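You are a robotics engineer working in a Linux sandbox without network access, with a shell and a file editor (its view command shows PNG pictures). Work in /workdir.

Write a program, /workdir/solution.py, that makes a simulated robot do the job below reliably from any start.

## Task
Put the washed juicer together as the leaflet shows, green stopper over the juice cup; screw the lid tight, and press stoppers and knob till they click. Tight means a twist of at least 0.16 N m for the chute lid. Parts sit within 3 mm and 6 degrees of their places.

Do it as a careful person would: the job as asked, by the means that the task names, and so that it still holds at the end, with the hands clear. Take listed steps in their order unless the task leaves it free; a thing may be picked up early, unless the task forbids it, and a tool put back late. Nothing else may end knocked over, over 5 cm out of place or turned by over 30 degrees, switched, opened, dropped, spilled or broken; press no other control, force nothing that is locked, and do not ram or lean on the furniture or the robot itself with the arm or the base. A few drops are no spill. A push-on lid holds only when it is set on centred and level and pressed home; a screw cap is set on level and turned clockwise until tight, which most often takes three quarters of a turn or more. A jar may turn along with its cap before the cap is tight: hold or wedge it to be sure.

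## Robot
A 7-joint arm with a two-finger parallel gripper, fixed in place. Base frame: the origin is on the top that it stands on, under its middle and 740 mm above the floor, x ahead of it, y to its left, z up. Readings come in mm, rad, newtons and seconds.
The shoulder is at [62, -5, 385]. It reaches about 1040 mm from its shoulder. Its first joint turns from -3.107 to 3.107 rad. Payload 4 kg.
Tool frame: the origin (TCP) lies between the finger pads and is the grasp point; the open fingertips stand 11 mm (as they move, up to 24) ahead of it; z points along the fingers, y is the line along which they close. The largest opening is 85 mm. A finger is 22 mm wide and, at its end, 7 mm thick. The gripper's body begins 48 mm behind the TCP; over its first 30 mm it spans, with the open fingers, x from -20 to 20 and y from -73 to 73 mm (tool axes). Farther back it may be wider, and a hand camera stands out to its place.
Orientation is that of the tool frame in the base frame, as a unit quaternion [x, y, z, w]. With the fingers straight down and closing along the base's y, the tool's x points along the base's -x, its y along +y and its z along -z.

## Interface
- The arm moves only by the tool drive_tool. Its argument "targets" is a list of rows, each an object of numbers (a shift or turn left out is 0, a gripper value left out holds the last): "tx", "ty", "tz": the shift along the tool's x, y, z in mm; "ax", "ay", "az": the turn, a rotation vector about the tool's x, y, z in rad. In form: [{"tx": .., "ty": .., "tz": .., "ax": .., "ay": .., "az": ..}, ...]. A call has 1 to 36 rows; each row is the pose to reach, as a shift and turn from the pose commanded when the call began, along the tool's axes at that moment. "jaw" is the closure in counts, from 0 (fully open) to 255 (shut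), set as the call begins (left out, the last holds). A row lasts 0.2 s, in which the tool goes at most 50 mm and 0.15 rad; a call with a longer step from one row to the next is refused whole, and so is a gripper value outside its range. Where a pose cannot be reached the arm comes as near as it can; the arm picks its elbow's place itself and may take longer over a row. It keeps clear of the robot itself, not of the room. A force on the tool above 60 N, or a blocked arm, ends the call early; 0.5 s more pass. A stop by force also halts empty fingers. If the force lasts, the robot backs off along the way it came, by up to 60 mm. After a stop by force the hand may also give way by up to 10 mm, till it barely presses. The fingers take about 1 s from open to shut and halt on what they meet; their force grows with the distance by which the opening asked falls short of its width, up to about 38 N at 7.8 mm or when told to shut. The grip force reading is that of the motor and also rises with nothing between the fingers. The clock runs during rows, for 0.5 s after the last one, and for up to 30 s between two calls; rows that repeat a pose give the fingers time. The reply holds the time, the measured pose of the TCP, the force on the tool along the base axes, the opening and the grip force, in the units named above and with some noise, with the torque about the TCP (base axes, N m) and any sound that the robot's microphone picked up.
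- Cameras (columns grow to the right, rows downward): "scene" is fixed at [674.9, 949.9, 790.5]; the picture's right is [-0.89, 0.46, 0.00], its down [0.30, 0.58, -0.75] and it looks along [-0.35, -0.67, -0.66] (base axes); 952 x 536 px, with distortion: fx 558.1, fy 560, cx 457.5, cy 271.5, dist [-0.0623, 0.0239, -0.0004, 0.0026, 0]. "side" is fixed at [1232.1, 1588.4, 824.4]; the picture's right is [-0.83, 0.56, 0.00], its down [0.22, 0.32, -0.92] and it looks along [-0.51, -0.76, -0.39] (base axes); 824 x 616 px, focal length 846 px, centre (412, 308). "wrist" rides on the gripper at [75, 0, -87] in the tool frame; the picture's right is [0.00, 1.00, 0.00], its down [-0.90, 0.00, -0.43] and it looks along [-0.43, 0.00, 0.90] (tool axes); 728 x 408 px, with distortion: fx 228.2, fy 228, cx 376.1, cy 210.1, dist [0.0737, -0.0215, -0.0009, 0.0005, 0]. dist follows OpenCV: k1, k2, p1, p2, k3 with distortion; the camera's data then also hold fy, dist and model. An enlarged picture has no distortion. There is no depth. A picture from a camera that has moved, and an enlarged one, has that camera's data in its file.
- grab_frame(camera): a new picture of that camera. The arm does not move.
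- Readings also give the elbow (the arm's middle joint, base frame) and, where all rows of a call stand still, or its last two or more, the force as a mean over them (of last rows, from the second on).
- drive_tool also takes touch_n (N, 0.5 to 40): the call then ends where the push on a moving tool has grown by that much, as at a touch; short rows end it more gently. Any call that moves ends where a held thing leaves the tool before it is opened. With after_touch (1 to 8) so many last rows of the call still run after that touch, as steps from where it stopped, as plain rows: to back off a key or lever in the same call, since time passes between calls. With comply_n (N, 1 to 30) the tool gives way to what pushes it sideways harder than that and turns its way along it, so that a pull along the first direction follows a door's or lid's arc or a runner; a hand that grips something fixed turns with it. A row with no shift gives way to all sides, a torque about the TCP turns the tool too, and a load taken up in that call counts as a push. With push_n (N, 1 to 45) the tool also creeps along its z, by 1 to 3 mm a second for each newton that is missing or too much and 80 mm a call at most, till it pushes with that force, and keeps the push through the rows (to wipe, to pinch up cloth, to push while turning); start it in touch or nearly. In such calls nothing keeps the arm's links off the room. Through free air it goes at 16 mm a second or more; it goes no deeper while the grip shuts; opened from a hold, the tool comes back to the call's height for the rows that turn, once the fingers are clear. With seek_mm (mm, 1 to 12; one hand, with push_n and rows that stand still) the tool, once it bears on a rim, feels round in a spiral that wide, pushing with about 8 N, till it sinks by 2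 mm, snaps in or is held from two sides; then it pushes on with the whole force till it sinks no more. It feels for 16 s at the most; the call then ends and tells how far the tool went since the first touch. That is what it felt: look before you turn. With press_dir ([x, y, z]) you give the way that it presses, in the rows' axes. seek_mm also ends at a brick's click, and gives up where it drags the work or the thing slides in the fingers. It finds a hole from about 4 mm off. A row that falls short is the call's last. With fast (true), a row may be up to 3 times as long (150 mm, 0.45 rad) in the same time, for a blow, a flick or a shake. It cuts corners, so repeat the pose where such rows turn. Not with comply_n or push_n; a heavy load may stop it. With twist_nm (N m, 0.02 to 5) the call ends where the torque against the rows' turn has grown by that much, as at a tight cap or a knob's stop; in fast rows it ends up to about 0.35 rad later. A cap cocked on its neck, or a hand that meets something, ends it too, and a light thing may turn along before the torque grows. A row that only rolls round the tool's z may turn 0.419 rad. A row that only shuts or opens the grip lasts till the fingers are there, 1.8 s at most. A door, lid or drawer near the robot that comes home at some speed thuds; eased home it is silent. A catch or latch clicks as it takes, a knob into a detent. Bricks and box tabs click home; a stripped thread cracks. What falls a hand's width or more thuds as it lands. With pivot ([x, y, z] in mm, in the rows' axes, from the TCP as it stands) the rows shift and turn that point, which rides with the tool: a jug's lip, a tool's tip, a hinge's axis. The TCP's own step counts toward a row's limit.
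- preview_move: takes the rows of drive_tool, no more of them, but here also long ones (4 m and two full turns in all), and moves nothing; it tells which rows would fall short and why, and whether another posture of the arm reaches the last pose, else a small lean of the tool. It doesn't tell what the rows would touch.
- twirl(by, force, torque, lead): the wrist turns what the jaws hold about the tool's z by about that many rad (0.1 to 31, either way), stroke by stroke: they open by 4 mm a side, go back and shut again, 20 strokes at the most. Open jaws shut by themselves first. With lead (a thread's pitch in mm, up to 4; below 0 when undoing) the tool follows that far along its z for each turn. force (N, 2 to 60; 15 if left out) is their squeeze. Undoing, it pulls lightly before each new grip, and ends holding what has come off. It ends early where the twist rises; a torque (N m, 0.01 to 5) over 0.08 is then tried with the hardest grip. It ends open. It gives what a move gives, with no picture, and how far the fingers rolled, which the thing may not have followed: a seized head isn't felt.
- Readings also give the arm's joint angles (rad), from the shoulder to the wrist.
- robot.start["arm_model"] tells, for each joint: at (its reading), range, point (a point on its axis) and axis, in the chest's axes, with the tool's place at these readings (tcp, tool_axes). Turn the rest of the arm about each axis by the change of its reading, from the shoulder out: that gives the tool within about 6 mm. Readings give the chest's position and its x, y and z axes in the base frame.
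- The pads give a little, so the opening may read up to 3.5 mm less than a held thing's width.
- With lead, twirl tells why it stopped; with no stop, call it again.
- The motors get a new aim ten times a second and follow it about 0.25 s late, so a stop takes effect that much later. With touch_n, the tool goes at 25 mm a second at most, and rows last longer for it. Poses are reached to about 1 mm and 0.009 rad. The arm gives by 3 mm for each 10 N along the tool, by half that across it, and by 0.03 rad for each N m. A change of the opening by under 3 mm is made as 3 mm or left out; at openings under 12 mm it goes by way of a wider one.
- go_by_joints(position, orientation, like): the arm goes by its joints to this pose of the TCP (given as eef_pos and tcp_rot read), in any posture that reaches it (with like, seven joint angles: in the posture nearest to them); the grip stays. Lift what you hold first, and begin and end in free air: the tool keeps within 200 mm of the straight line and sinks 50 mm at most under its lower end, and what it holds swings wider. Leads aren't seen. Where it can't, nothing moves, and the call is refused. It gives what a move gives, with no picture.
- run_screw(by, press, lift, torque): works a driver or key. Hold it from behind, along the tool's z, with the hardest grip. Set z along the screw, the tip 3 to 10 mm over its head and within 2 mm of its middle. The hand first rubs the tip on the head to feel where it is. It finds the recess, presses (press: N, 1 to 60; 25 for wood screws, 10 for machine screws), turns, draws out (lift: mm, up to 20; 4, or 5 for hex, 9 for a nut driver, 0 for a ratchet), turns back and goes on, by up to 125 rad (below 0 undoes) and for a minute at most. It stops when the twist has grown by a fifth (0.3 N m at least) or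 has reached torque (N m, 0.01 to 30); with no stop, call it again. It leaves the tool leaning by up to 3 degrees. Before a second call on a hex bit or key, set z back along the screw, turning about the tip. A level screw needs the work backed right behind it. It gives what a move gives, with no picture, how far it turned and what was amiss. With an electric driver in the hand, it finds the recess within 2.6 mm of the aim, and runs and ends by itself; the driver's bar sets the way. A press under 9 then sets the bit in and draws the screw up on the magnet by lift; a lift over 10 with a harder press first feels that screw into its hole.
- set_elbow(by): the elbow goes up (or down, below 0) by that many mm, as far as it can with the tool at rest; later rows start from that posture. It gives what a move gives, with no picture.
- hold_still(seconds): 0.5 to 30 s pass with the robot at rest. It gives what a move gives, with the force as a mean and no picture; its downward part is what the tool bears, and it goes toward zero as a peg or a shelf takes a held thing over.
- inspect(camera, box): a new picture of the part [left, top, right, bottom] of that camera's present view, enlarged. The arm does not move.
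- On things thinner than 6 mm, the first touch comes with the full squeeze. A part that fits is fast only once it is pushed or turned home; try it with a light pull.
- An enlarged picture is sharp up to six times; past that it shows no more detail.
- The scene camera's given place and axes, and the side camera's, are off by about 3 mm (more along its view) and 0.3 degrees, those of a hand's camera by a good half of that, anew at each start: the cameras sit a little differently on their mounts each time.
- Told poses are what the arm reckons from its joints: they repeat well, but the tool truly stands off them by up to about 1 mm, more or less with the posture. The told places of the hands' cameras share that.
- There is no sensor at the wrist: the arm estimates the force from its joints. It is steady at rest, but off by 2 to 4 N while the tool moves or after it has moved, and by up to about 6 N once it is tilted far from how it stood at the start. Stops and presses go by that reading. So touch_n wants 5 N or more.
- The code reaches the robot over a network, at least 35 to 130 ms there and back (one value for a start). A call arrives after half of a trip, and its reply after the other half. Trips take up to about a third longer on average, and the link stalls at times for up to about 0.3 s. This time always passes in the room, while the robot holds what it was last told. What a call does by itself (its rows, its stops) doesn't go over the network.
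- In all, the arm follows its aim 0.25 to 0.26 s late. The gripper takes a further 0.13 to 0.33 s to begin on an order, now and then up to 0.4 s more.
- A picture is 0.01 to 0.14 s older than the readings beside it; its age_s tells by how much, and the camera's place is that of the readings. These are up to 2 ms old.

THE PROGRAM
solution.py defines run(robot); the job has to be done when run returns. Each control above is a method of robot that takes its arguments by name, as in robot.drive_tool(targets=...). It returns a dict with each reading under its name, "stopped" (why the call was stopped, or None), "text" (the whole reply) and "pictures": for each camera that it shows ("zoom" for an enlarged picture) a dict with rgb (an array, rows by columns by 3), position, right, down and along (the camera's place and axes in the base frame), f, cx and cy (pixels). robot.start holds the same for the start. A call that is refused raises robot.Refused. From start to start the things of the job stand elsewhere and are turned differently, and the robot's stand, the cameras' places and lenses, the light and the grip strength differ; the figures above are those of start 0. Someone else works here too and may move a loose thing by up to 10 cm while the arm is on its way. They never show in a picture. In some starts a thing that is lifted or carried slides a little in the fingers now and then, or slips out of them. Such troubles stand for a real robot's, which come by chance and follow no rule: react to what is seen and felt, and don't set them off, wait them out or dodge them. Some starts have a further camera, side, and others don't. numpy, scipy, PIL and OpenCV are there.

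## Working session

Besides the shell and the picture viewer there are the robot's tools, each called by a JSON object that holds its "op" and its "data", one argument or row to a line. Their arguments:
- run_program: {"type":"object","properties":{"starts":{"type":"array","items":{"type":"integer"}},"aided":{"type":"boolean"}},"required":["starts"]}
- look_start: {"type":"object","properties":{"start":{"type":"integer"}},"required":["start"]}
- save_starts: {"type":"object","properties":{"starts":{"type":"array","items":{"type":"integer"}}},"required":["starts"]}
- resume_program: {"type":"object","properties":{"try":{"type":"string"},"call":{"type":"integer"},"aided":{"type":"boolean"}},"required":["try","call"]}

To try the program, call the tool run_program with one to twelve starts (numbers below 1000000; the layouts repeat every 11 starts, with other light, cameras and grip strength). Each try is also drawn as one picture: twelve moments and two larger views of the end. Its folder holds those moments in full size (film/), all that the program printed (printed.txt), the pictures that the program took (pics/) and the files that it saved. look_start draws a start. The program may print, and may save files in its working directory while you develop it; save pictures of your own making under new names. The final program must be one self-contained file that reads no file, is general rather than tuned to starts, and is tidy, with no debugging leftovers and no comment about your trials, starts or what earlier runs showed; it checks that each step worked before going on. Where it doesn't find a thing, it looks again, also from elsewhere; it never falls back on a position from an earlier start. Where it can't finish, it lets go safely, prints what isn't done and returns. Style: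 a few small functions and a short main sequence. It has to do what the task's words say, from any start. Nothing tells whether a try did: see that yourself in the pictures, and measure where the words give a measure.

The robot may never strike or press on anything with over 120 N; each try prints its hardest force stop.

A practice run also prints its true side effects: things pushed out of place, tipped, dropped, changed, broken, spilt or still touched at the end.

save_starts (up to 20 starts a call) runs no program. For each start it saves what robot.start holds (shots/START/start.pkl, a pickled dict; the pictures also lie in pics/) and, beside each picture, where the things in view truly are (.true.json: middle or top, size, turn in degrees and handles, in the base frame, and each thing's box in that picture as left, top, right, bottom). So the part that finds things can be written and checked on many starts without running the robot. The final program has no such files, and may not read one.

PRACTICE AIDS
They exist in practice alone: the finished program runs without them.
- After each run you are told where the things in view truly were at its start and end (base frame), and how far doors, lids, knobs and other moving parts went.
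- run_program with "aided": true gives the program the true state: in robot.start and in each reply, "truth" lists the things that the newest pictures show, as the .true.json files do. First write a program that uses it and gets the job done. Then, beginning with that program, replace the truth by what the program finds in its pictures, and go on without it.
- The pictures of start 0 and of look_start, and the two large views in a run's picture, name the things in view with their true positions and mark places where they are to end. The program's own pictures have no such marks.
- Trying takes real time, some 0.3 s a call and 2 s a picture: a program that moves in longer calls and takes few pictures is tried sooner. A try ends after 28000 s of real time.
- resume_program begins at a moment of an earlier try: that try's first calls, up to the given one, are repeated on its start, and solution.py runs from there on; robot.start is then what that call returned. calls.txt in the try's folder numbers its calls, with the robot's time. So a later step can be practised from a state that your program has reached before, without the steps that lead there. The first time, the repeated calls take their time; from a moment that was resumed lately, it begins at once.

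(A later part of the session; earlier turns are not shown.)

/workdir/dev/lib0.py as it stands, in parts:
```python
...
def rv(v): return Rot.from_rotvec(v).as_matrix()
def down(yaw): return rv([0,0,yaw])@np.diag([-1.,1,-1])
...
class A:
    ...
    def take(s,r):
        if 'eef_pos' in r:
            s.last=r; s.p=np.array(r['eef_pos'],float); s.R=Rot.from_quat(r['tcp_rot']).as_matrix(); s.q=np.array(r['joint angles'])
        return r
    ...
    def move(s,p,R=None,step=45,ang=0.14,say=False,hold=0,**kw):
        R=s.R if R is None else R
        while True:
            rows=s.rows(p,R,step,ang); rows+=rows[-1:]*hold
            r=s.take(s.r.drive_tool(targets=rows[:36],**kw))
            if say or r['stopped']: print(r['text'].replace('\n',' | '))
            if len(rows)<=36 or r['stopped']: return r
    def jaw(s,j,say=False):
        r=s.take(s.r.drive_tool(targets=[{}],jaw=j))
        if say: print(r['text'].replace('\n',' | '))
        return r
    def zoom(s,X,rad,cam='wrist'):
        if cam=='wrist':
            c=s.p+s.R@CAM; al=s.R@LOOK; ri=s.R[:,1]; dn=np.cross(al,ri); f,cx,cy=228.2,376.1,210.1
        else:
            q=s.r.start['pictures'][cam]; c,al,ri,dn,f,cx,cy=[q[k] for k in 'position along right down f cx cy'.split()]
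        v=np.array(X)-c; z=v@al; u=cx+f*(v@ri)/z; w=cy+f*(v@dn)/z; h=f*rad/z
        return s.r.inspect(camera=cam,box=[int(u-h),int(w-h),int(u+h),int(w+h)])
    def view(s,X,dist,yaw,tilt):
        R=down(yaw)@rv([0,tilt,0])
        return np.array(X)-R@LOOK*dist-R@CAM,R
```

```bash
cd /workdir; d=$(ls -d runs/* | tail -1); cut -c1-700 $d/printed.txt | sed 's/| elbow.*chest axes: [^|]*//' ; ls $d/pics | grep png; tail -3 $d/calls.txt
```

```text
t: 2.2 | eef_pos: [399.9, 99.8, 419.8] | tcp_rot: [0.001, 1.0, 0.0, 0.001] | force: [-0.4, -0.9, 1.5] | torque: [0.23, -0.01, -0.04] | grip_width: 85.1 | gripper_force: 0.1 | joint angles: [1.405, 0.279, 1.44, 1.721, -0.283, 1.389, -3.061] 
['stopped', 'text', 't', 'eef_pos', 'tcp_rot', 'force', 'torque', 'grip_width', 'gripper_force', 'joint angles', 'elbow', "joints allow a turn about the tool's z of", 'chest position', 'chest axes', 'truth', 'pictures'] []
{'stopped': None, 'text': 'would fall short: row 1, 2, 3 (row 1: joint 6, 7 at its end (1 is at the shoulder); short by 1.0 mm and 0.122 rad; another posture of the arm reaches the last pose)', 'would fall short': 'row 1, 2, 3 (row 1: joint 6, 7 at its end (1 is at the shoulder); short by 1.0 mm and 0.122 rad; another posture of the arm reaches the last pose)', 'truth': [{'name': 'clear juice cup', 'centre': [421.0, 72.0, 55.0], 'size': [59.0, 59.0, 85.0], 'yaw': -2.0, 'tilt': 0, 'foot_top_z': [12.0, 97.0]}, {'name': 'black pulp cup', 'centre': [520.0, -215.0, 55.0], 'size': [59.0, 59.0, 85.0], 'yaw': 103.0, 'tilt': 0, 'foot_top_z': [12.0, 97.0]}, {'name': 'green froth sieve', 'centre': [525
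t: 3.2 | eef_pos: [400.3, 99.7, 419.9] | tcp_rot: [0.0, 1.0, 0.0, 0.0] | force: [-0.5, -0.3, 1.4] | torque: [0.11, 0.03, -0.06] | grip_width: 85.1 | gripper_force: 0.1 | joint angles: [1.408, 0.298, 1.468, 1.719, -0.302, 1.4, -3.035] 
t: 4.6 | eef_pos: [400.0, 100.3, 420.2] | tcp_rot: [-0.25, 0.968, 0.001, -0.001] | force: [-2.2, -0.2, -1.2] | torque: [0.13, -0.35, -0.01] | grip_width: 85.1 | gripper_force: 0.1 | joint angles: [1.372, 0.253, 1.372, 1.716, -0.253, 1.384, -2.595] 
t: 6.0 | eef_pos: [400.2, 99.9, 419.8] | tcp_rot: [-0.478, 0.878, -0.002, 0.0] | force: [0.0, -0.7, 0.8] | torque: [0.21, 0.07, -0.14] | grip_width: 85.1 | gripper_force: 0.1 | joint angles: [1.302, 0.195, 1.227, 1.719, -0.185, 1.358, -2.187] 
t: 7.5 | eef_pos: [399.9, 100.3, 420.3] | tcp_rot: [-0.681, 0.732, 0.001, -0.003] | force: [-0.5, 0.4, 1.4] | torque: [-0.05, -0.07, -0.04] | grip_width: 85.1 | gripper_force: 0.1 | joint angles: [1.208, 0.173, 1.098, 1.71, -0.157, 1.358, -1.723] 
t: 8.9 | eef_pos: [399.7, 99.9, 419.7] | tcp_rot: [0.841, -0.54, 0.001, -0.001] | force: [-1.2, -1.0, -0.2] | torque: [0.11, -0.23, -0.15] | grip_width: 85.1 | gripper_force: 0.2 | joint angles: [1.136, 0.145, 0.993, 1.719, -0.126, 1.34, -1.262] 
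t: 10.4 | eef_pos: [400.2, 99.6, 420.3] | tcp_rot: [0.949, -0.315, 0.0, -0.001] | force: [-1.2, 0.7, 0.1] | torque: [0.03, -0.19, -0.05] | grip_width: 85.1 | gripper_force: 0.0 | joint angles: [1.061, 0.138, 0.902, 1.712, -0.112, 1.344, -0.777] 
t: 11.8 | eef_pos: [399.8, 100.3, 420.0] | tcp_rot: [0.842, -0.54, 0.001, -0.002] | force: [-1.6, -0.6, 1.0] | torque: [0.17, -0.22, -0.08] | grip_width: 85.1 | gripper_force: 0.2 | joint angles: [1.154, 0.147, 1.014, 1.719, -0.131, 1.342, -1.257] 
t: 13.6 | eef_pos: [400.2, 100.2, 420.0] | tcp_rot: [-0.564, 0.826, -0.001, -0.001] | force: [-0.2, -0.4, 0.0] | torque: [0.1, -0.05, -0.11] | grip_width: 85.1 | gripper_force: 0.1 | joint angles: [1.271, 0.188, 1.183, 1.716, -0.176, 1.36, -1.997] 
t: 15.5 | eef_pos: [399.9, 99.8, 420.0] | tcp_rot: [-0.197, 0.98, 0.001, -0.001] | force: [-1.8, -0.6, -0.5] | torque: [0.11, -0.23, -0.01] | grip_width: 85.1 | gripper_force: 0.1 | joint angles: [1.381, 0.264, 1.396, 1.717, -0.264, 1.388, -2.684] 
t: 17.3 | eef_pos: [400.4, 100.6, 419.6] | tcp_rot: [0.198, 0.98, -0.001, -0.001] | force: [-1.2, 0.2, 1.0] | torque: [0.04, -0.16, 0.04] | grip_width: 85.1 | gripper_force: 0.0 | joint angles: [1.365, 0.66, 1.864, 1.716, -0.625, 1.634, -3.014] 
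t: 18.8 | eef_pos: [399.2, 99.2, 419.7] | tcp_rot: [0.423, 0.906, -0.001, 0.0] | force: [-0.6, -0.2, 0.5] | torque: [0.15, -0.06, 0.03] | grip_width: 85.1 | gripper_force: 0.0 | joint angles: [1.126, 1.054, 2.239, 1.716, -0.874, 2.051, -3.063] 
t: 19.7 | eef_pos: [398.9, 98.0, 419.6] | tcp_rot: [0.423, 0.906, 0.002, 0.001] | force: [-0.9, 0.6, -1.1] | torque: [0.08, -0.1, -0.05] | grip_width: 85.1 | gripper_force: 0.1 | joint angles: [1.127, 1.051, 2.241, 1.724, -0.874, 2.046, -3.06] 
t: 22.9 | eef_pos: [400.3, 100.6, 420.0] | tcp_rot: [-0.001, 1.0, -0.001, 0.001] | force: [-2.3, -2.4, 0.1] | mean force: [-2.33, -2.44, 0.12] | torque: [0.37, -0.21, -0.14] | grip_width: 68.3 | gripper_force: 0.1 | joint angles: [1.281, 0.836, 2.028, 1.717, -0.752, 1.796, -2.426] 
t: 24.2 | eef_pos: [400.2, 100.6, 419.9] | tcp_rot: [-0.001, 1.0, -0.001, 0.001] | force: [-2.5, -2.5, 0.1] | mean force: [-2.39, -2.39, 0.12] | torque: [0.38, -0.21, -0.15] | grip_width: 52.5 | gripper_force: 0.0 | joint angles: [1.281, 0.836, 2.028, 1.717, -0.752, 1.796, -2.426] 
t: 25.6 | eef_pos: [400.2, 100.6, 419.9] | tcp_rot: [-0.001, 1.0, -0.001, 0.001] | force: [-2.3, -2.5, 0.2] | mean force: [-2.37, -2.4, 0.12] | torque: [0.41, -0.18, -0.16] | grip_width: 35.3 | gripper_force: 0.1 | joint angles: [1.281, 0.836, 2.028, 1.717, -0.752, 1.796, -2.426] 
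t: 26.9 | eef_pos: [400.2, 100.6, 419.8] | tcp_rot: [-0.001, 1.0, -0.001, 0.001] | force: [-2.3, -2.4, 0.1] | mean force: [-2.35, -2.41, 0.1] | torque: [0.36, -0.21, -0.16] | grip_width: 18.5 | gripper_force: 0.0 | joint angles: [1.281, 0.836, 2.028, 1.717, -0.752, 1.796, -2.426] 
t: 28.1 | eef_pos: [400.2, 100.6, 419.8] | tcp_rot: [-0.001, 1.0, -0.001, 0.001] | force: [-2.3, -2.5, 0.0] | mean force: [-2.34, -2.45, 0.06] | torque: [0.36, -0.22, -0.15] | grip_width: 8.9 | gripper_force: 0.1 | joint angles: [1.281, 0.836, 2.028, 1.717, -0.752, 1.796, -2.426] 
t: 29.4 | eef_pos: [400.2, 100.6, 419.8] | tcp_rot: [-0.001, 1.0, -0.001, 0.001] | force: [-2.3, -2.5, 0.2] | mean force: [-2.31, -2.49, 0.03] | torque: [0.38, -0.22, -0.17] | grip_width: 0.0 | gripper_force: 31.0 | joint angles: [1.281, 0.836, 2.028, 1.717, -0.752, 1.796, -2.426] 
t: 31.4 | eef_pos: [400.2, 100.6, 419.7] | tcp_rot: [-0.001, 1.0, -0.001, 0.001] | force: [-2.3, -2.6, 0.2] | mean force: [-2.31, -2.53, 0.06] | torque: [0.37, -0.21, -0.16] | grip_width: 85.1 | gripper_force: 0.0 | joint angles: [1.281, 0.836, 2.026, 1.717, -0.752, 1.796, -2.426] 
t: 33.0 | eef_pos: [313.0, 97.3, 272.3] | tcp_rot: [0.002, 0.989, 0.002, -0.151] | force: [-1.6, 0.3, -0.4] | torque: [0.09, -0.28, 0.05] | grip_width: 85.1 | gripper_force: 0.0 | joint angles: [1.208, 1.007, 1.765, 2.046, -0.757, 1.672, -2.281] 
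t: 34.5 | eef_pos: [255.5, 219.7, 196.2] | tcp_rot: [0.002, 0.989, -0.001, -0.15] | force: [-2.8, 0.6, -1.3] | torque: [0.04, -0.41, 0.06] | grip_width: 85.1 | gripper_force: 0.1 | joint angles: [1.531, 1.21, 1.686, 2.129, -1.031, 1.723, -2.538] 
t: 36.7 | eef_pos: [250.7, -24.2, 247.1] | tcp_rot: [-0.002, 0.989, 0.001, -0.146] | force: [0.3, -0.5, -0.1] | torque: [0.14, 0.12, -0.15] | grip_width: 85.1 | gripper_force: 0.0 | joint angles: [0.949, 0.909, 1.789, 2.307, -0.644, 1.363, -1.873] 
t: 38.2 | eef_pos: [289.6, 97.1, 359.7] | tcp_rot: [-0.002, 0.989, -0.005, -0.15] | force: [-1.8, 0.5, -0.9] | torque: [-0.03, -0.28, -0.03] | grip_width: 85.1 | gripper_force: 0.0 | joint angles: [1.307, 0.93, 1.995, 1.943, -0.59, 1.855, -2.279] 
{'stopped': None, 'text': 'taken', 'taken': '', 'truth': [{'name': 'clear juice cup', 'centre': [421.0, 72.0, 55.0], 'size': [59.0, 59.0, 85.0], 'yaw': -2.0, 'tilt': 0, 'foot_top_z': [12.0, 97.0]}, {'name': 'black pulp cup', 'centre': [520.0, -215.0, 55.0], 'size': [59.0, 59.0, 85.0], 'yaw': 103.0, 'tilt': 0, 'foot_top_z': [12.0, 97.0]}, {'name': 'green froth sieve', 'centre': [525.0, 506.0, 27.0], 'size': [59.0, 59.0, 30.0], 'yaw': 40.0, 'tilt': 0, 'foot_top_z': [12.0, 42.0]}, {'name': 'juicer drum', 'centre': [198.0, -204.0, 40.0], 'size': [188.0, 103.0, 55.0], 'yaw': -97.0, 'tilt': 0, 'foot_top_z': [12.0, 67.0]}, {'name': 'orange shaft seal', 'centre': [491.0, 4.0, 22.0], 'size': [23.0, 2
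000_scene.png
000_side.png
000_wrist.png
029_zoom.png
032_zoom.png
034_zoom.png
036_zoom.png
037_wrist.png
29 38.2 s drive_tool
30 38.4 s inspect
31 38.5 s grab_frame
```

```bash
cd /workdir; cat > dev/mont.py <<'E'
import sys,glob
from PIL import Image, ImageDraw
# usage: mont.py out cols cellw files...   (crop:c = centre square)
out=sys.argv[1]; cols=int(sys.argv[2]); cw=int(sys.argv[3]); fs=sys.argv[4:]
sq='-s' in fs; fs=[f for f in fs if f!='-s']
ims=[]
for f in fs:
    m=Image.open(f).convert('RGB')
    if sq:
        w,h=m.size; m=m.crop(((w-h)//2,0,(w+h)//2,h))
    m=m.resize((cw,int(m.size[1]*cw/m.size[0])),Image.LANCZOS)
    ImageDraw.Draw(m).text((3,3),f.split('/')[-1][:-4],fill=(255,255,0)); ims.append(m)
ch=max(m.size[1] for m in ims); rows=(len(ims)+cols-1)//cols
o=Image.new('RGB',(cols*cw,rows*ch))
for i,m in enumerate(ims): o.paste(m,((i%cols)*cw,(i//cols)*ch))
o.save(out)
E
python3 dev/mont.py pics/m.png 2 728 runs/003_start0/pics/03*zoom.png runs/003_start0/pics/029_zoom.png; cat runs/003_start0/pics/029_zoom.json
```

```text
{"position": [267.1, 97.1, 378.4], "right": [0.0041, 1.0, 0.0041], "down": [0.9899, -0.0046, 0.1418], "along": [0.1418, 0.0035, -0.9899], "f": 705.2, "cx": 368.8, "cy": 202.9, "age_s": 0.039}
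```

View /workdir/pics/m.png

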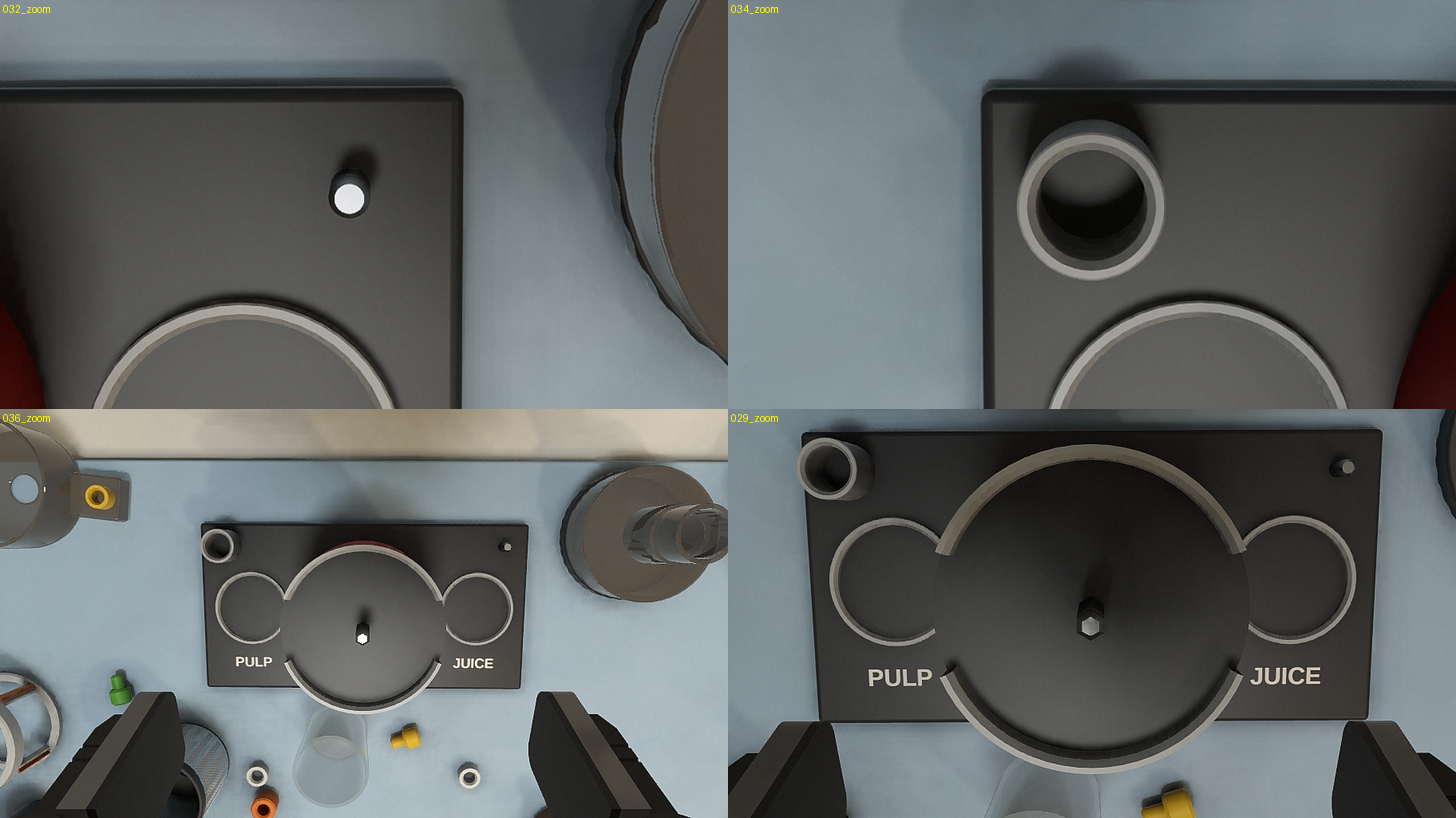

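```bash
cd /workdir; cat >> dev/lib0.py <<'E'
def Rz(a): return rv([0,0,a])
def Ry(a): return rv([0,a,0])
def wrap(a): return (a+np.pi)%(2*np.pi)-np.pi
SH=np.array([60.,0,385]); L1,L2,L3=420.9,314.5,309.6
LIM=np.array([3.054,2.199,3.054,2.53,3.054,2.042,3.054])
def ik(p,R,sw=0.):
    w=np.array(p)-R[:,2]*L3-SH; d=np.linalg.norm(w)
    c=(d*d-L1*L1-L2*L2)/(2*L1*L2)
    if abs(c)>1: return []
    q4=np.arccos(c); al=np.arctan2(L2*np.sin(q4),L1+L2*c)
    M=rv(w/d*sw)@Rz(np.arctan2(w[1],w[0]))@Ry(np.arccos(w[2]/d)-al)
    out=[]
    for sg in (1,-1):
        q1=np.arctan2(sg*M[1,2],sg*M[0,2]); q2=sg*np.arccos(np.clip(M[2,2],-1,1)); q3=-np.arctan2(sg*M[2,1],-sg*M[2,0])
        W=(M@Ry(q4)).T@R@Rz(np.pi)
        for s2 in (1,-1):
            q5=-np.arctan2(s2*W[1,2],s2*W[0,2]); q6=s2*np.arccos(np.clip(W[2,2],-1,1)); q7=-np.arctan2(s2*W[2,1],-s2*W[2,0])
            out.append(np.array([q1,q2,q3,q4,q5,q6,q7]))
    return out
def best_ik(p,R):
    best=None
    for sw in (0,.3,-.3,.6,-.6):
        for q in ik(p,R,sw):
            m=min((LIM-abs(q)).min(),q[3]-0.25)
            c=abs(sw)+0.3*abs(q[2])+0.2*abs(q[4])+5*max(0,0.25-m)
            if m>0.02 and (best is None or c<best[0]): best=(c,q)
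    return None if best is None else best[1]
def go(a,p,R,say=False):
    q=best_ik(p,R)
    if q is None: print('no ik',np.round(p)); return None
    r=a.take(a.r.go_by_joints(position=[float(v) for v in p],orientation=[float(v) for v in Rot.from_matrix(R).as_quat()],like=[float(v) for v in q]))
    if say: log('go',np.round(q,2),brief(r))
    return r
def brief(r):
    import re
    t=r['text'].replace('\n',' | ')
    for k in ('elbow','chest position','chest axes',"joints allow a turn about the tool's z of",'tcp_rot'): t=re.sub(r'\| '+k+r': [^|]*','',t)
    return t
def log(*x):
    with open('log.txt','a') as f: print(*x,file=f)
def tip(w): return 11+57.15*(np.sqrt(1-(-0.103+w/114.3)**2)-0.767)
def jw(w): return int(np.clip(round(255*(1-w/85)),0,255))
def outward(X): return np.arctan2(X[1],X[0]-60)+np.pi
E
cat dev/lib0.py - > solution.py <<'E'
def run(robot):
    a=A(robot); T=a.truth
    go(a,[450,0,400],down(np.pi),True)
    for n,rad in [('juicer drum',60),('grey wiper frame',55),('mesh strainer',50),('speed knob',25),('green juice stopper',25),('orange shaft seal',25),('brown auger',45),('chute lid',70),('red hopper',50),('black pusher',45),('green froth sieve',40),('mesh brush',55)]:
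        X=np.array(T[n]['centre'])
        for tilt,d in ((0.444,270),(-0.45,330)):
            p,R=a.view(X,d,outward(X),tilt)
            if best_ik(p,R) is None: p,R=a.view(X,d,outward(X)+np.pi-0.5,tilt)
            if best_ik(p,R) is None: p,R=a.view(X,d,outward(X)+np.pi-0.5,0)
            log(n,np.round(p))
            if go(a,p+[0,0,150],R,True) is None: continue
            a.move(p,R); log(brief(a.last)); a.zoom(X,rad); a.move(p+[0,0,150],R)
E
python3 - <<'E'
import sys; sys.path.insert(0,'/workdir/dev')
from lib0 import *
for q in ik([542.2,-36.5,329.8],down(0),-0.5): print(np.round(q,2))
for sw in (-.6,-.4,.4): print(np.round(ik([542.2,-36.5,329.8],down(0),sw)[0],2))
E
```

```text
[ 0.44  0.6   0.85  1.49 -0.46  1.27 -2.67]
[ 0.44  0.6   0.85  1.49  2.68 -1.27  0.47]
[-2.71 -0.6  -2.29  1.49 -0.46  1.27 -2.67]
[-2.71 -0.6  -2.29  1.49  2.68 -1.27  0.47]
[ 0.49  0.64  0.99  1.49 -0.54  1.31 -2.6 ]
[ 0.36  0.56  0.71  1.49 -0.37  1.24 -2.74]
[-0.51  0.56 -0.71  1.49  0.37  1.24  2.9 ]
```

{"op": "run_program", "data": {
  "starts": [0],
  "aided": true
}}

```text
start 0: the program ran to its end; ended at 189 s after 81 calls; force stops 0; side effects: none; picture: runs/004_start0/film.png
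truly, at the start (base frame, mm): clear juice cup middle [421.0, 72.0, 55.0], turned -2.0 degrees; black pulp cup middle [520.0, -215.0, 55.0], turned 103.0 degrees; green froth sieve middle [525.0, 506.0, 27.0], turned 40.0 degrees; juicer drum middle [198.0, -204.0, 40.0], turned -97.0 degrees; orange shaft seal middle [491.0, 4.0, 22.0], turned -166.0 degrees; grey wiper frame middle [412.0, -236.0, 45.0], turned 8.0 degrees; mesh strainer middle [452.0, -70.0, 52.0], turned 101.0 degrees; brown auger middle [523.0, 290.0, 48.0], turned -133.0 degrees; red hopper middle [218.0, 476.0, 32.0], turned -143.0 degrees; black pusher middle [391.0, 594.0, 19.0], turned -161.0 degrees; mesh brush middle [442.0, 492.0, 61.0], turned 90.0 degrees; green juice stopper middle [378.0, -128.0, 21.0], turned 99.0 degrees; yellow pulp stopper middle [425.0, 136.0, 21.0], turned -162.0 degrees; chute lid middle [237.0, 327.0, 68.0], turned 90.0 degrees; speed knob middle [552.0, -45.0, 13.0], turned 96.0 degrees; juicer motor base middle [302.0, 97.0, 88.0], turned 90.0 degrees
truly, at the end (base frame, mm): clear juice cup middle [421.0, 72.0, 55.0], turned -2.0 degrees; black pulp cup middle [520.0, -215.0, 55.0], turned 103.0 degrees; green froth sieve middle [525.0, 506.0, 27.0], turned 40.0 degrees; juicer drum middle [198.0, -204.0, 40.0], turned -97.0 degrees; orange shaft seal middle [491.0, 4.0, 22.0], turned -166.0 degrees; grey wiper frame middle [412.0, -236.0, 45.0], turned 8.0 degrees; mesh strainer middle [452.0, -70.0, 52.0], turned 101.0 degrees; brown auger middle [523.0, 290.0, 48.0], turned -133.0 degrees; red hopper middle [218.0, 476.0, 32.0], turned -143.0 degrees; black pusher middle [391.0, 594.0, 19.0], turned -161.0 degrees; mesh brush middle [442.0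, 492.0, 61.0], turned 90.0 degrees; green juice stopper middle [378.0, -128.0, 21.0], turned 99.0 degrees; yellow pulp stopper middle [425.0, 136.0, 21.0], turned -162.0 degrees; chute lid middle [237.0, 327.0, 68.0], turned 90.0 degrees; speed knob middle [552.0, -45.0, 13.0], turned 96.0 degrees; leaflet middle [-20.0, 442.0, 133.0], turned 99.0 degrees
no ik [ 538. -321.  356.]
no ik [602. -97. 363.]
no ik [643.   5. 333.]
no ik [309. 461. 379.]
```

```bash
cd /workdir; d=$(ls -d runs/* | tail -1); ls $d; cut -c1-260 $d/log.txt | head -12; grep -n "no ik\|stop" $d/printed.txt; ls $d/pics | grep -c zoom.png; f=($d/pics/*zoom.png); python3 dev/mont.py pics/m.png 4 408 -s ${f[@]:0:12};  python3 dev/mont.py pics/m2.png 4 408 -s ${f[@]:12:12}
```

```text
calls.txt
film
film.png
log.txt
pics
printed.txt
solution.py
go [ 0.    0.21 -0.    1.64 -0.    1.29 -0.  ] t: 8.7 | eef_pos: [450.3, -0.2, 400.0] | force: [-1.2, -0.8, -0.1] | torque: [0.16, -0.14, -0.1] | grip_width: 85.1 | gripper_force: 0.1 | joint angles: [0.024, 0.211, 0.037, 1.639, -0.01, 1.293, 0.014] 
juicer drum [ 201. -234.  199.]
go [-1.17  0.3  -0.    1.79 -0.13  1.47  2.88] t: 17.8 | eef_pos: [201.1, -234.6, 349.3] | force: [-0.5, -1.2, -0.4] | torque: [0.21, -0.05, -0.1] | grip_width: 85.1 | gripper_force: 0.1 | joint angles: [-1.147, 0.304, 0.04, 1.792, -0.134, 1.477, 2.894] 
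t: 19.4 | eef_pos: [200.7, -234.0, 198.9] | force: [-0.1, 1.1, -0.3] | torque: [-0.1, 0.01, -0.09] | grip_width: 85.1 | gripper_force: 0.0 | joint angles: [-1.251, 0.567, -0.103, 1.995, -0.096, 1.007, 2.885] 
juicer drum [ 283. -330.  201.]
go [-0.98  0.6  -0.    1.31 -0.    1.68 -0.  ] t: 30.0 | eef_pos: [282.7, -330.0, 350.5] | force: [-0.2, 1.4, -1.2] | torque: [-0.17, 0.05, -0.01] | grip_width: 85.1 | gripper_force: 0.1 | joint angles: [-0.96, 0.592, 0.033, 1.316, -0.01, 1.681, 0.016] 
t: 31.6 | eef_pos: [283.7, -329.7, 200.8] | force: [-0.7, 0.8, -2.3] | torque: [0.07, 0.07, -0.09] | grip_width: 85.1 | gripper_force: 0.0 | joint angles: [-0.955, 0.778, 0.04, 1.503, -0.026, 1.314, 0.028] 
grey wiper frame [ 387. -219.  204.]
go [-0.59 -0.01  0.    2.16  0.    0.55  0.  ] t: 37.4 | eef_pos: [387.2, -219.1, 354.3] | force: [0.5, -1.5, 1.5] | torque: [0.22, 0.14, -0.04] | grip_width: 85.1 | gripper_force: 0.0 | joint angles: [-0.686, -0.002, -0.091, 2.149, -0.007, 0.553, 0.009] 
t: 38.8 | eef_pos: [386.9, -219.9, 204.7] | force: [1.0, -1.0, 0.4] | torque: [0.13, 0.22, -0.08] | grip_width: 85.1 | gripper_force: 0.1 | joint angles: [-0.567, 0.363, 0.03, 2.419, 0.075, -0.086, -0.075] 
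grey wiper frame [ 538. -321.  206.]
mesh strainer [422. -65. 211.]
1:no ik [ 538. -321.  356.]
2:no ik [602. -97. 363.]
3:no ik [643.   5. 333.]
4:no ik [309. 461. 379.]
20
```

View /workdir/pics/m.png

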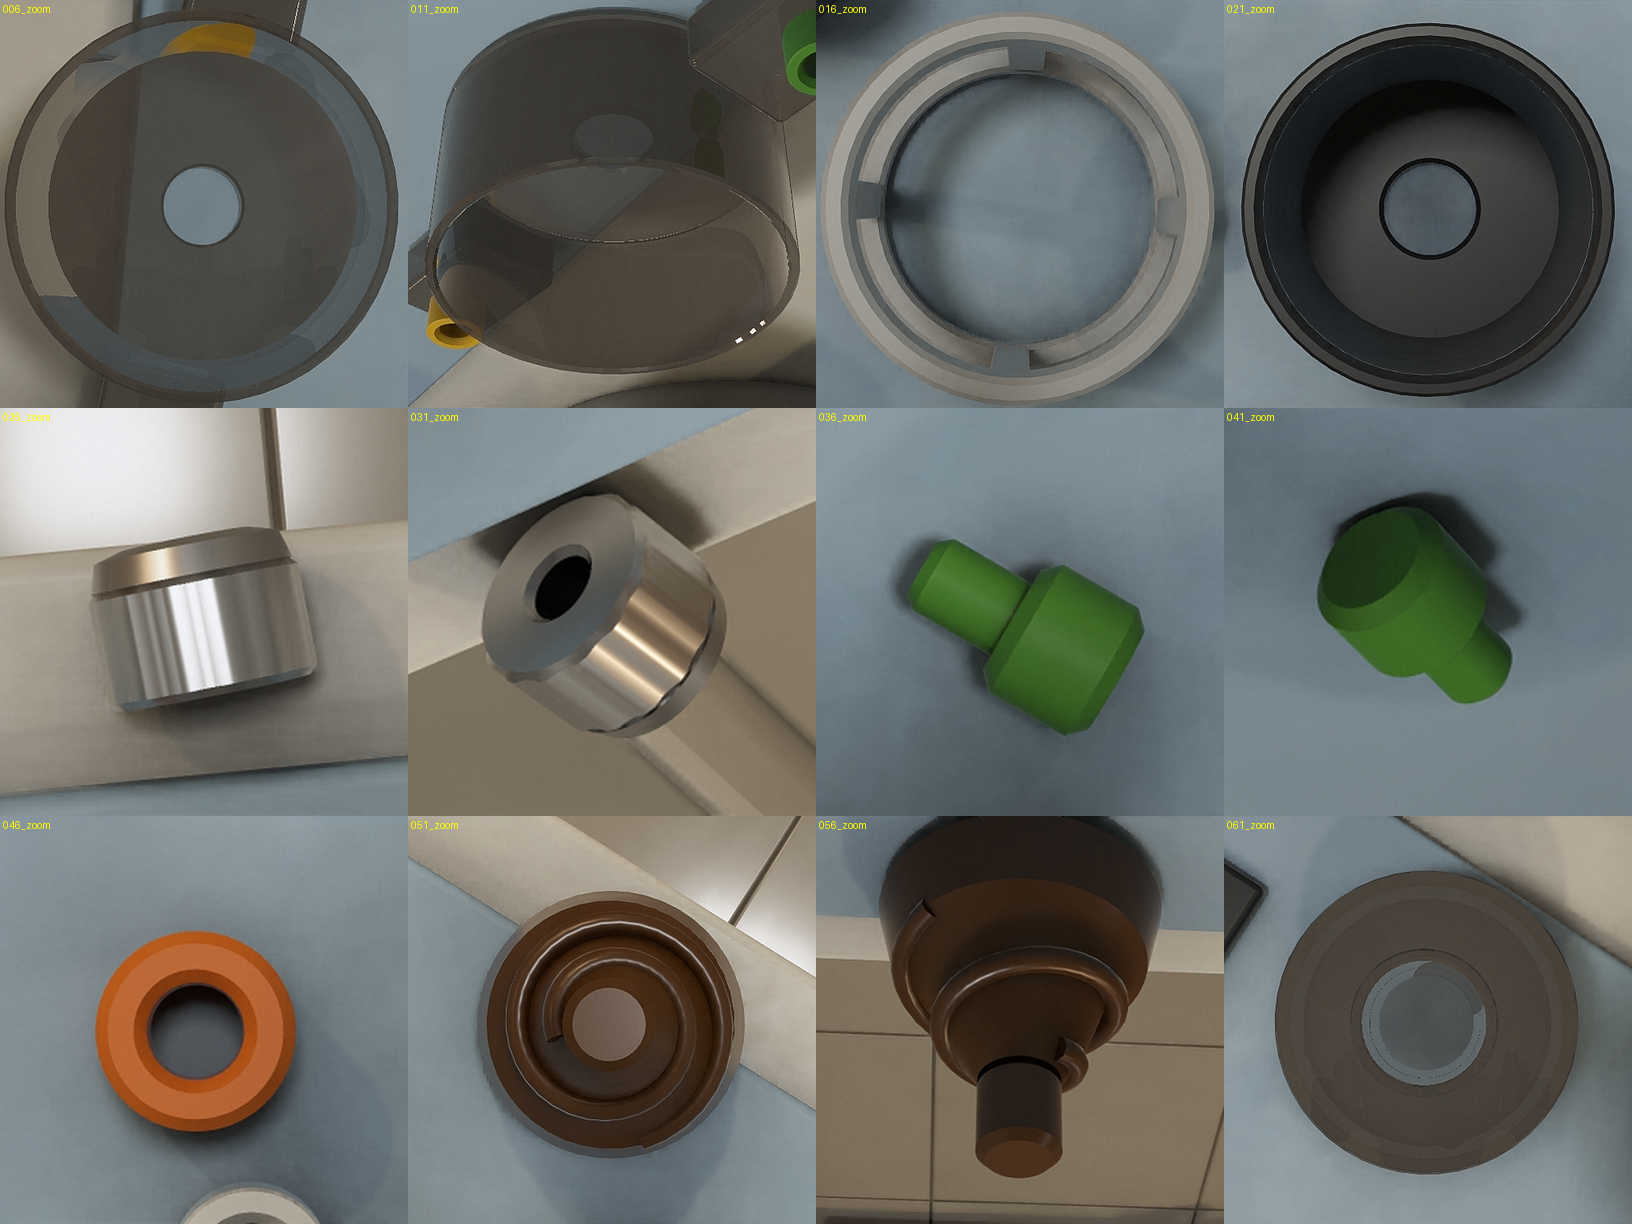

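View /workdir/pics/m2.png

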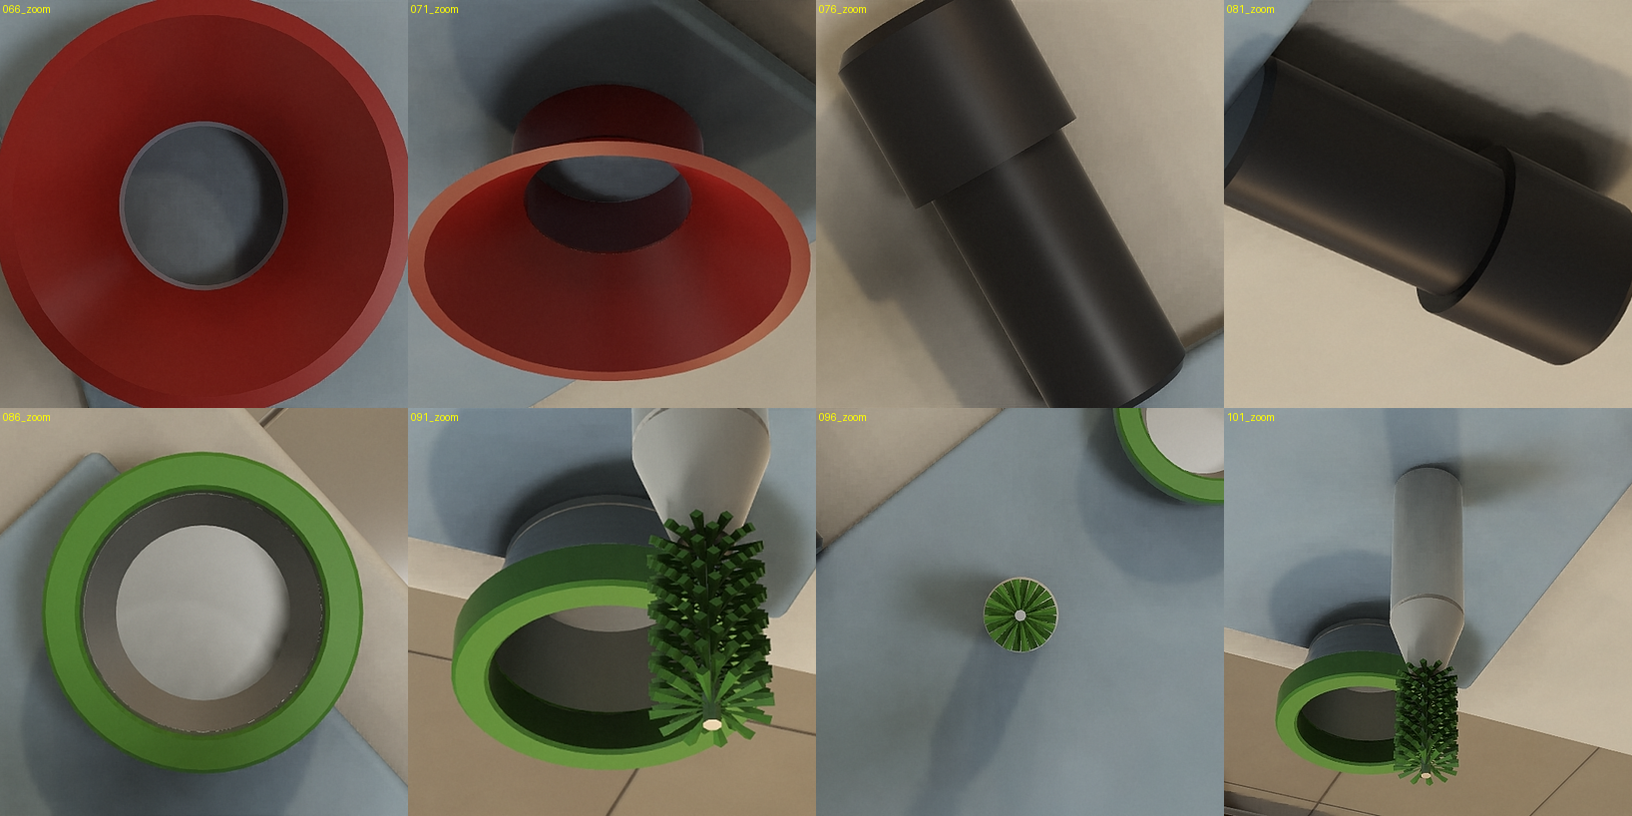

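```bash
cd /workdir; cat dev/lib0.py - > solution.py <<'E'
def run(robot):
    a=A(robot); T=a.truth; S=robot.start['pictures']['scene']; meta=[]
    go(a,[450,0,400],down(np.pi))
    b=np.array(T['juicer motor base']['centre'])
    shots=[]
    for X,d,rad in [([302,97,135],300,62),([275,200,22],300,55),([275,-5,30],300,55)]:
        for yaw,tilt in ((np.pi,0.44),(np.pi,-0.1),(np.pi/2,0.0),(-np.pi/2,0.0)):
            p,R=a.view(X,d,yaw,tilt)
            if go(a,p,R) is not None: shots.append(a.zoom(X,rad)['pictures']['zoom'])
    pickle.dump(shots,open('base.pkl','wb'))
    a.move(a.p+[0,0,100])
    show=S['position']+560*S['along']
    # name, radial offset, tip z, open, grip width, roll
    for n,off,zt,op,w,roll in [('black pulp cup',0,77,80,59,0),('green froth sieve',0,32,80,59,0),('juicer drum',50,52,25,3,0),('grey wiper frame',44,68,25,7,0),('mesh strainer',37,80,25,3,0),('brown auger',0,72,40,18,0),('chute lid',0,105,65,40,0),('red hopper',37,42,20,3,0.785),('mesh brush',0,40,40,20,0),('orange shaft seal',0,20,40,23,0)]:
        C=np.array(T[n]['centre'],float); yaw=outward(C)
        if n=='juicer drum': yaw=np.radians(T[n]['yaw'])-np.pi
        if n=='orange shaft seal': yaw=np.pi+0.6
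        if n=='red hopper': yaw=np.pi*1.5+0.5
        R0=down(yaw); Rt=rv([roll,0,0]); R=R0@Rt
        if (R[:,2]@R0[:,1])>0: Rt=Rt.T; R=R0@Rt
        p=np.r_[C[:2],zt]+R0[:,1]*off-R[:,2]*tip(w)
        up=p+[0,0,220]
        log(n,np.round(p))
        if go(a,up,R) is None: continue
        a.move(p-R[:,2]*50,R,jaw=jw(op)); log(brief(a.move(p,R,touch_n=8))); log(brief(a.jaw(jw(w-6) if w>10 else 255)))
        p=a.p; rel=a.R.T@(C-p); Rg=a.R
        a.move(up); log(brief(a.last))
        pics=[]
        for ang in (0,0.9):
            z=S['down']*np.cos(ang)-S['along']*np.sin(ang)
            for sg in (1,-1):
                Rs=np.c_[np.cross(sg*S['right'],z),sg*S['right'],z]; Rs=Rot.from_matrix(Rs).as_matrix()@Rt
                ps=show-Rs@rel
                q=best_ik(ps,Rs)
                if q is not None and abs(q[6])<1.7: break
            if go(a,ps,Rs) is None: continue
            pic=a.zoom(show,max(T[n]['size'][1:])*0.62,'scene')['pictures']['zoom']
            meta.append((n,ang,pic,a.p+a.R@rel,a.R@Rg.T))
        go(a,up,R); a.move(p+[0,0,15],R); log(brief(a.move(p-[0,0,0.5],R,touch_n=6))); a.jaw(jw(op)); a.move(p-R[:,2]*50); a.move(up)
        pickle.dump(meta,open('show.pkl','wb'))
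E
```

```text
(no output)
```

{"op": "run_program", "data": {
  "starts": [0],
  "aided": true
}}

```text
start 0: the program ran to its end; ended at 412 s after 157 calls; force stops 0; side effects: none; picture: runs/005_start0/film.png
truly, at the start (base frame, mm): clear juice cup middle [421.0, 72.0, 55.0], turned -2.0 degrees; black pulp cup middle [520.0, -215.0, 55.0], turned 103.0 degrees; green froth sieve middle [525.0, 506.0, 27.0], turned 40.0 degrees; juicer drum middle [198.0, -204.0, 40.0], turned -97.0 degrees; orange shaft seal middle [491.0, 4.0, 22.0], turned -166.0 degrees; grey wiper frame middle [412.0, -236.0, 45.0], turned 8.0 degrees; mesh strainer middle [452.0, -70.0, 52.0], turned 101.0 degrees; brown auger middle [523.0, 290.0, 48.0], turned -133.0 degrees; red hopper middle [218.0, 476.0, 32.0], turned -143.0 degrees; black pusher middle [391.0, 594.0, 19.0], turned -161.0 degrees; mesh brush middle [442.0, 492.0, 61.0], turned 90.0 degrees; green juice stopper middle [378.0, -128.0, 21.0], turned 99.0 degrees; yellow pulp stopper middle [425.0, 136.0, 21.0], turned -162.0 degrees; chute lid middle [237.0, 327.0, 68.0], turned 90.0 degrees; speed knob middle [552.0, -45.0, 13.0], turned 96.0 degrees; juicer motor base middle [302.0, 97.0, 88.0], turned 90.0 degrees
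truly, at the end (base frame, mm): clear juice cup middle [421.0, 72.0, 55.0], turned -2.0 degrees; black pulp cup middle [519.0, -214.0, 55.0], turned 103.0 degrees; green froth sieve middle [526.0, 506.0, 27.0], turned 41.0 degrees; juicer drum middle [198.0, -204.0, 40.0], turned -97.0 degrees; orange shaft seal middle [490.0, 4.0, 22.0], turned -175.0 degrees; grey wiper frame middle [408.0, -245.0, 45.0], turned 13.0 degrees; mesh strainer middle [437.0, -164.0, 52.0], turned 102.0 degrees; brown auger middle [520.0, 288.0, 48.0], turned -134.0 degrees; red hopper middle [218.0, 476.0, 32.0], turned -143.0 degrees; black pusher middle [391.0, 594.0, 19.0], turned -161.0 degrees; mesh brush middle [443.0, 492.0, 61.0], turned 89.0 degrees; green juice stopper middle [378.0, -128.0, 21.0], turned 99.0 degrees; yellow pulp stopper middle [425.0, 136.0, 21.0], turned -162.0 degrees; chute lid middle [236.0, 325.0, 68.0], turned 90.0 degrees; speed knob middle [552.0, -45.0, 13.0], turned 96.0 degrees; juicer motor base middle [302.0, 97.0, 88.0], turned 90.0 degrees
no ik [246. 200. 211.]
no ik [246.  -5. 219.]
t: 246.9 | eef_pos: [444.5, -106.9, 301.6] | tcp_rot: [0.996, -0.089, -0.001, 0.0] | force: [-1.1, 0.7, 0.5] | torque: [-0.11, -0.31, -0.15] | grip_width: 0.0 | gripper_force: 31.0 | joint angles: [-0.284, 0.33, -0.012, 1.819, 0.005, 0.993, 0.093] | elbow: [189.1, -42.9, 783.0] | joints allow a turn about the tool's z of: [4.363, -4.189] | chest position: [-0.0, -0.1, 384.8] | chest axes: [[1.0, 0.0, 0.0], [0.0, 1.0, 0.0], [0.0, 0.0, 1.0]] | stopped in row 5: the held thing left the tool; the commanded pose is now the measured one
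t: 268.1 | eef_pos: [445.6, -105.7, 108.8] | tcp_rot: [0.996, -0.087, 0.0, 0.0] | force: [-1.9, -0.6, -0.2] | torque: [0.13, -0.23, -0.06] | grip_width: 0.0 | gripper_force: 30.4 | joint angles: [-0.258, 0.703, 0.016, 2.021, -0.026, 0.417, 0.12] | elbow: [322.1, -75.0, 706.0] | joints allow a turn about the tool's z of: [4.189, -4.014] | chest position: [-0.0, -0.1, 384.8] | chest axes: [[1.0, 0.0, 0.0], [0.0, 1.0, 0.0], [0.0, 0.0, 1.0]] | stopped in row 1: the force on the tool changed by as much as was asked; the commanded pose now lies on the row's line, as far along as the tool got
t: 304.1 | eef_pos: [522.9, 289.7, 98.1] | tcp_rot: [0.961, 0.276, -0.002, 0.001] | force: [-0.7, -1.0, 0.4] | torque: [0.19, -0.05, -0.04] | grip_width: 17.5 | gripper_force: 22.0 | joint angles: [0.543, 0.922, -0.023, 1.477, 0.026, 0.747, -0.019] | elbow: [350.1, 169.0, 638.9] | joints allow a turn about the tool's z of: [3.84, -3.84] | chest position: [-0.0, -0.1, 384.8] | chest axes: [[1.0, 0.0, 0.0], [0.0, 1.0, 0.0], [0.0, 0.0, 1.0]] | stopped in row 1: the force on the tool changed by as much as was asked; the commanded pose now lies on the row's line, as far along as the tool got
no ik [265. 502. 279.]
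```

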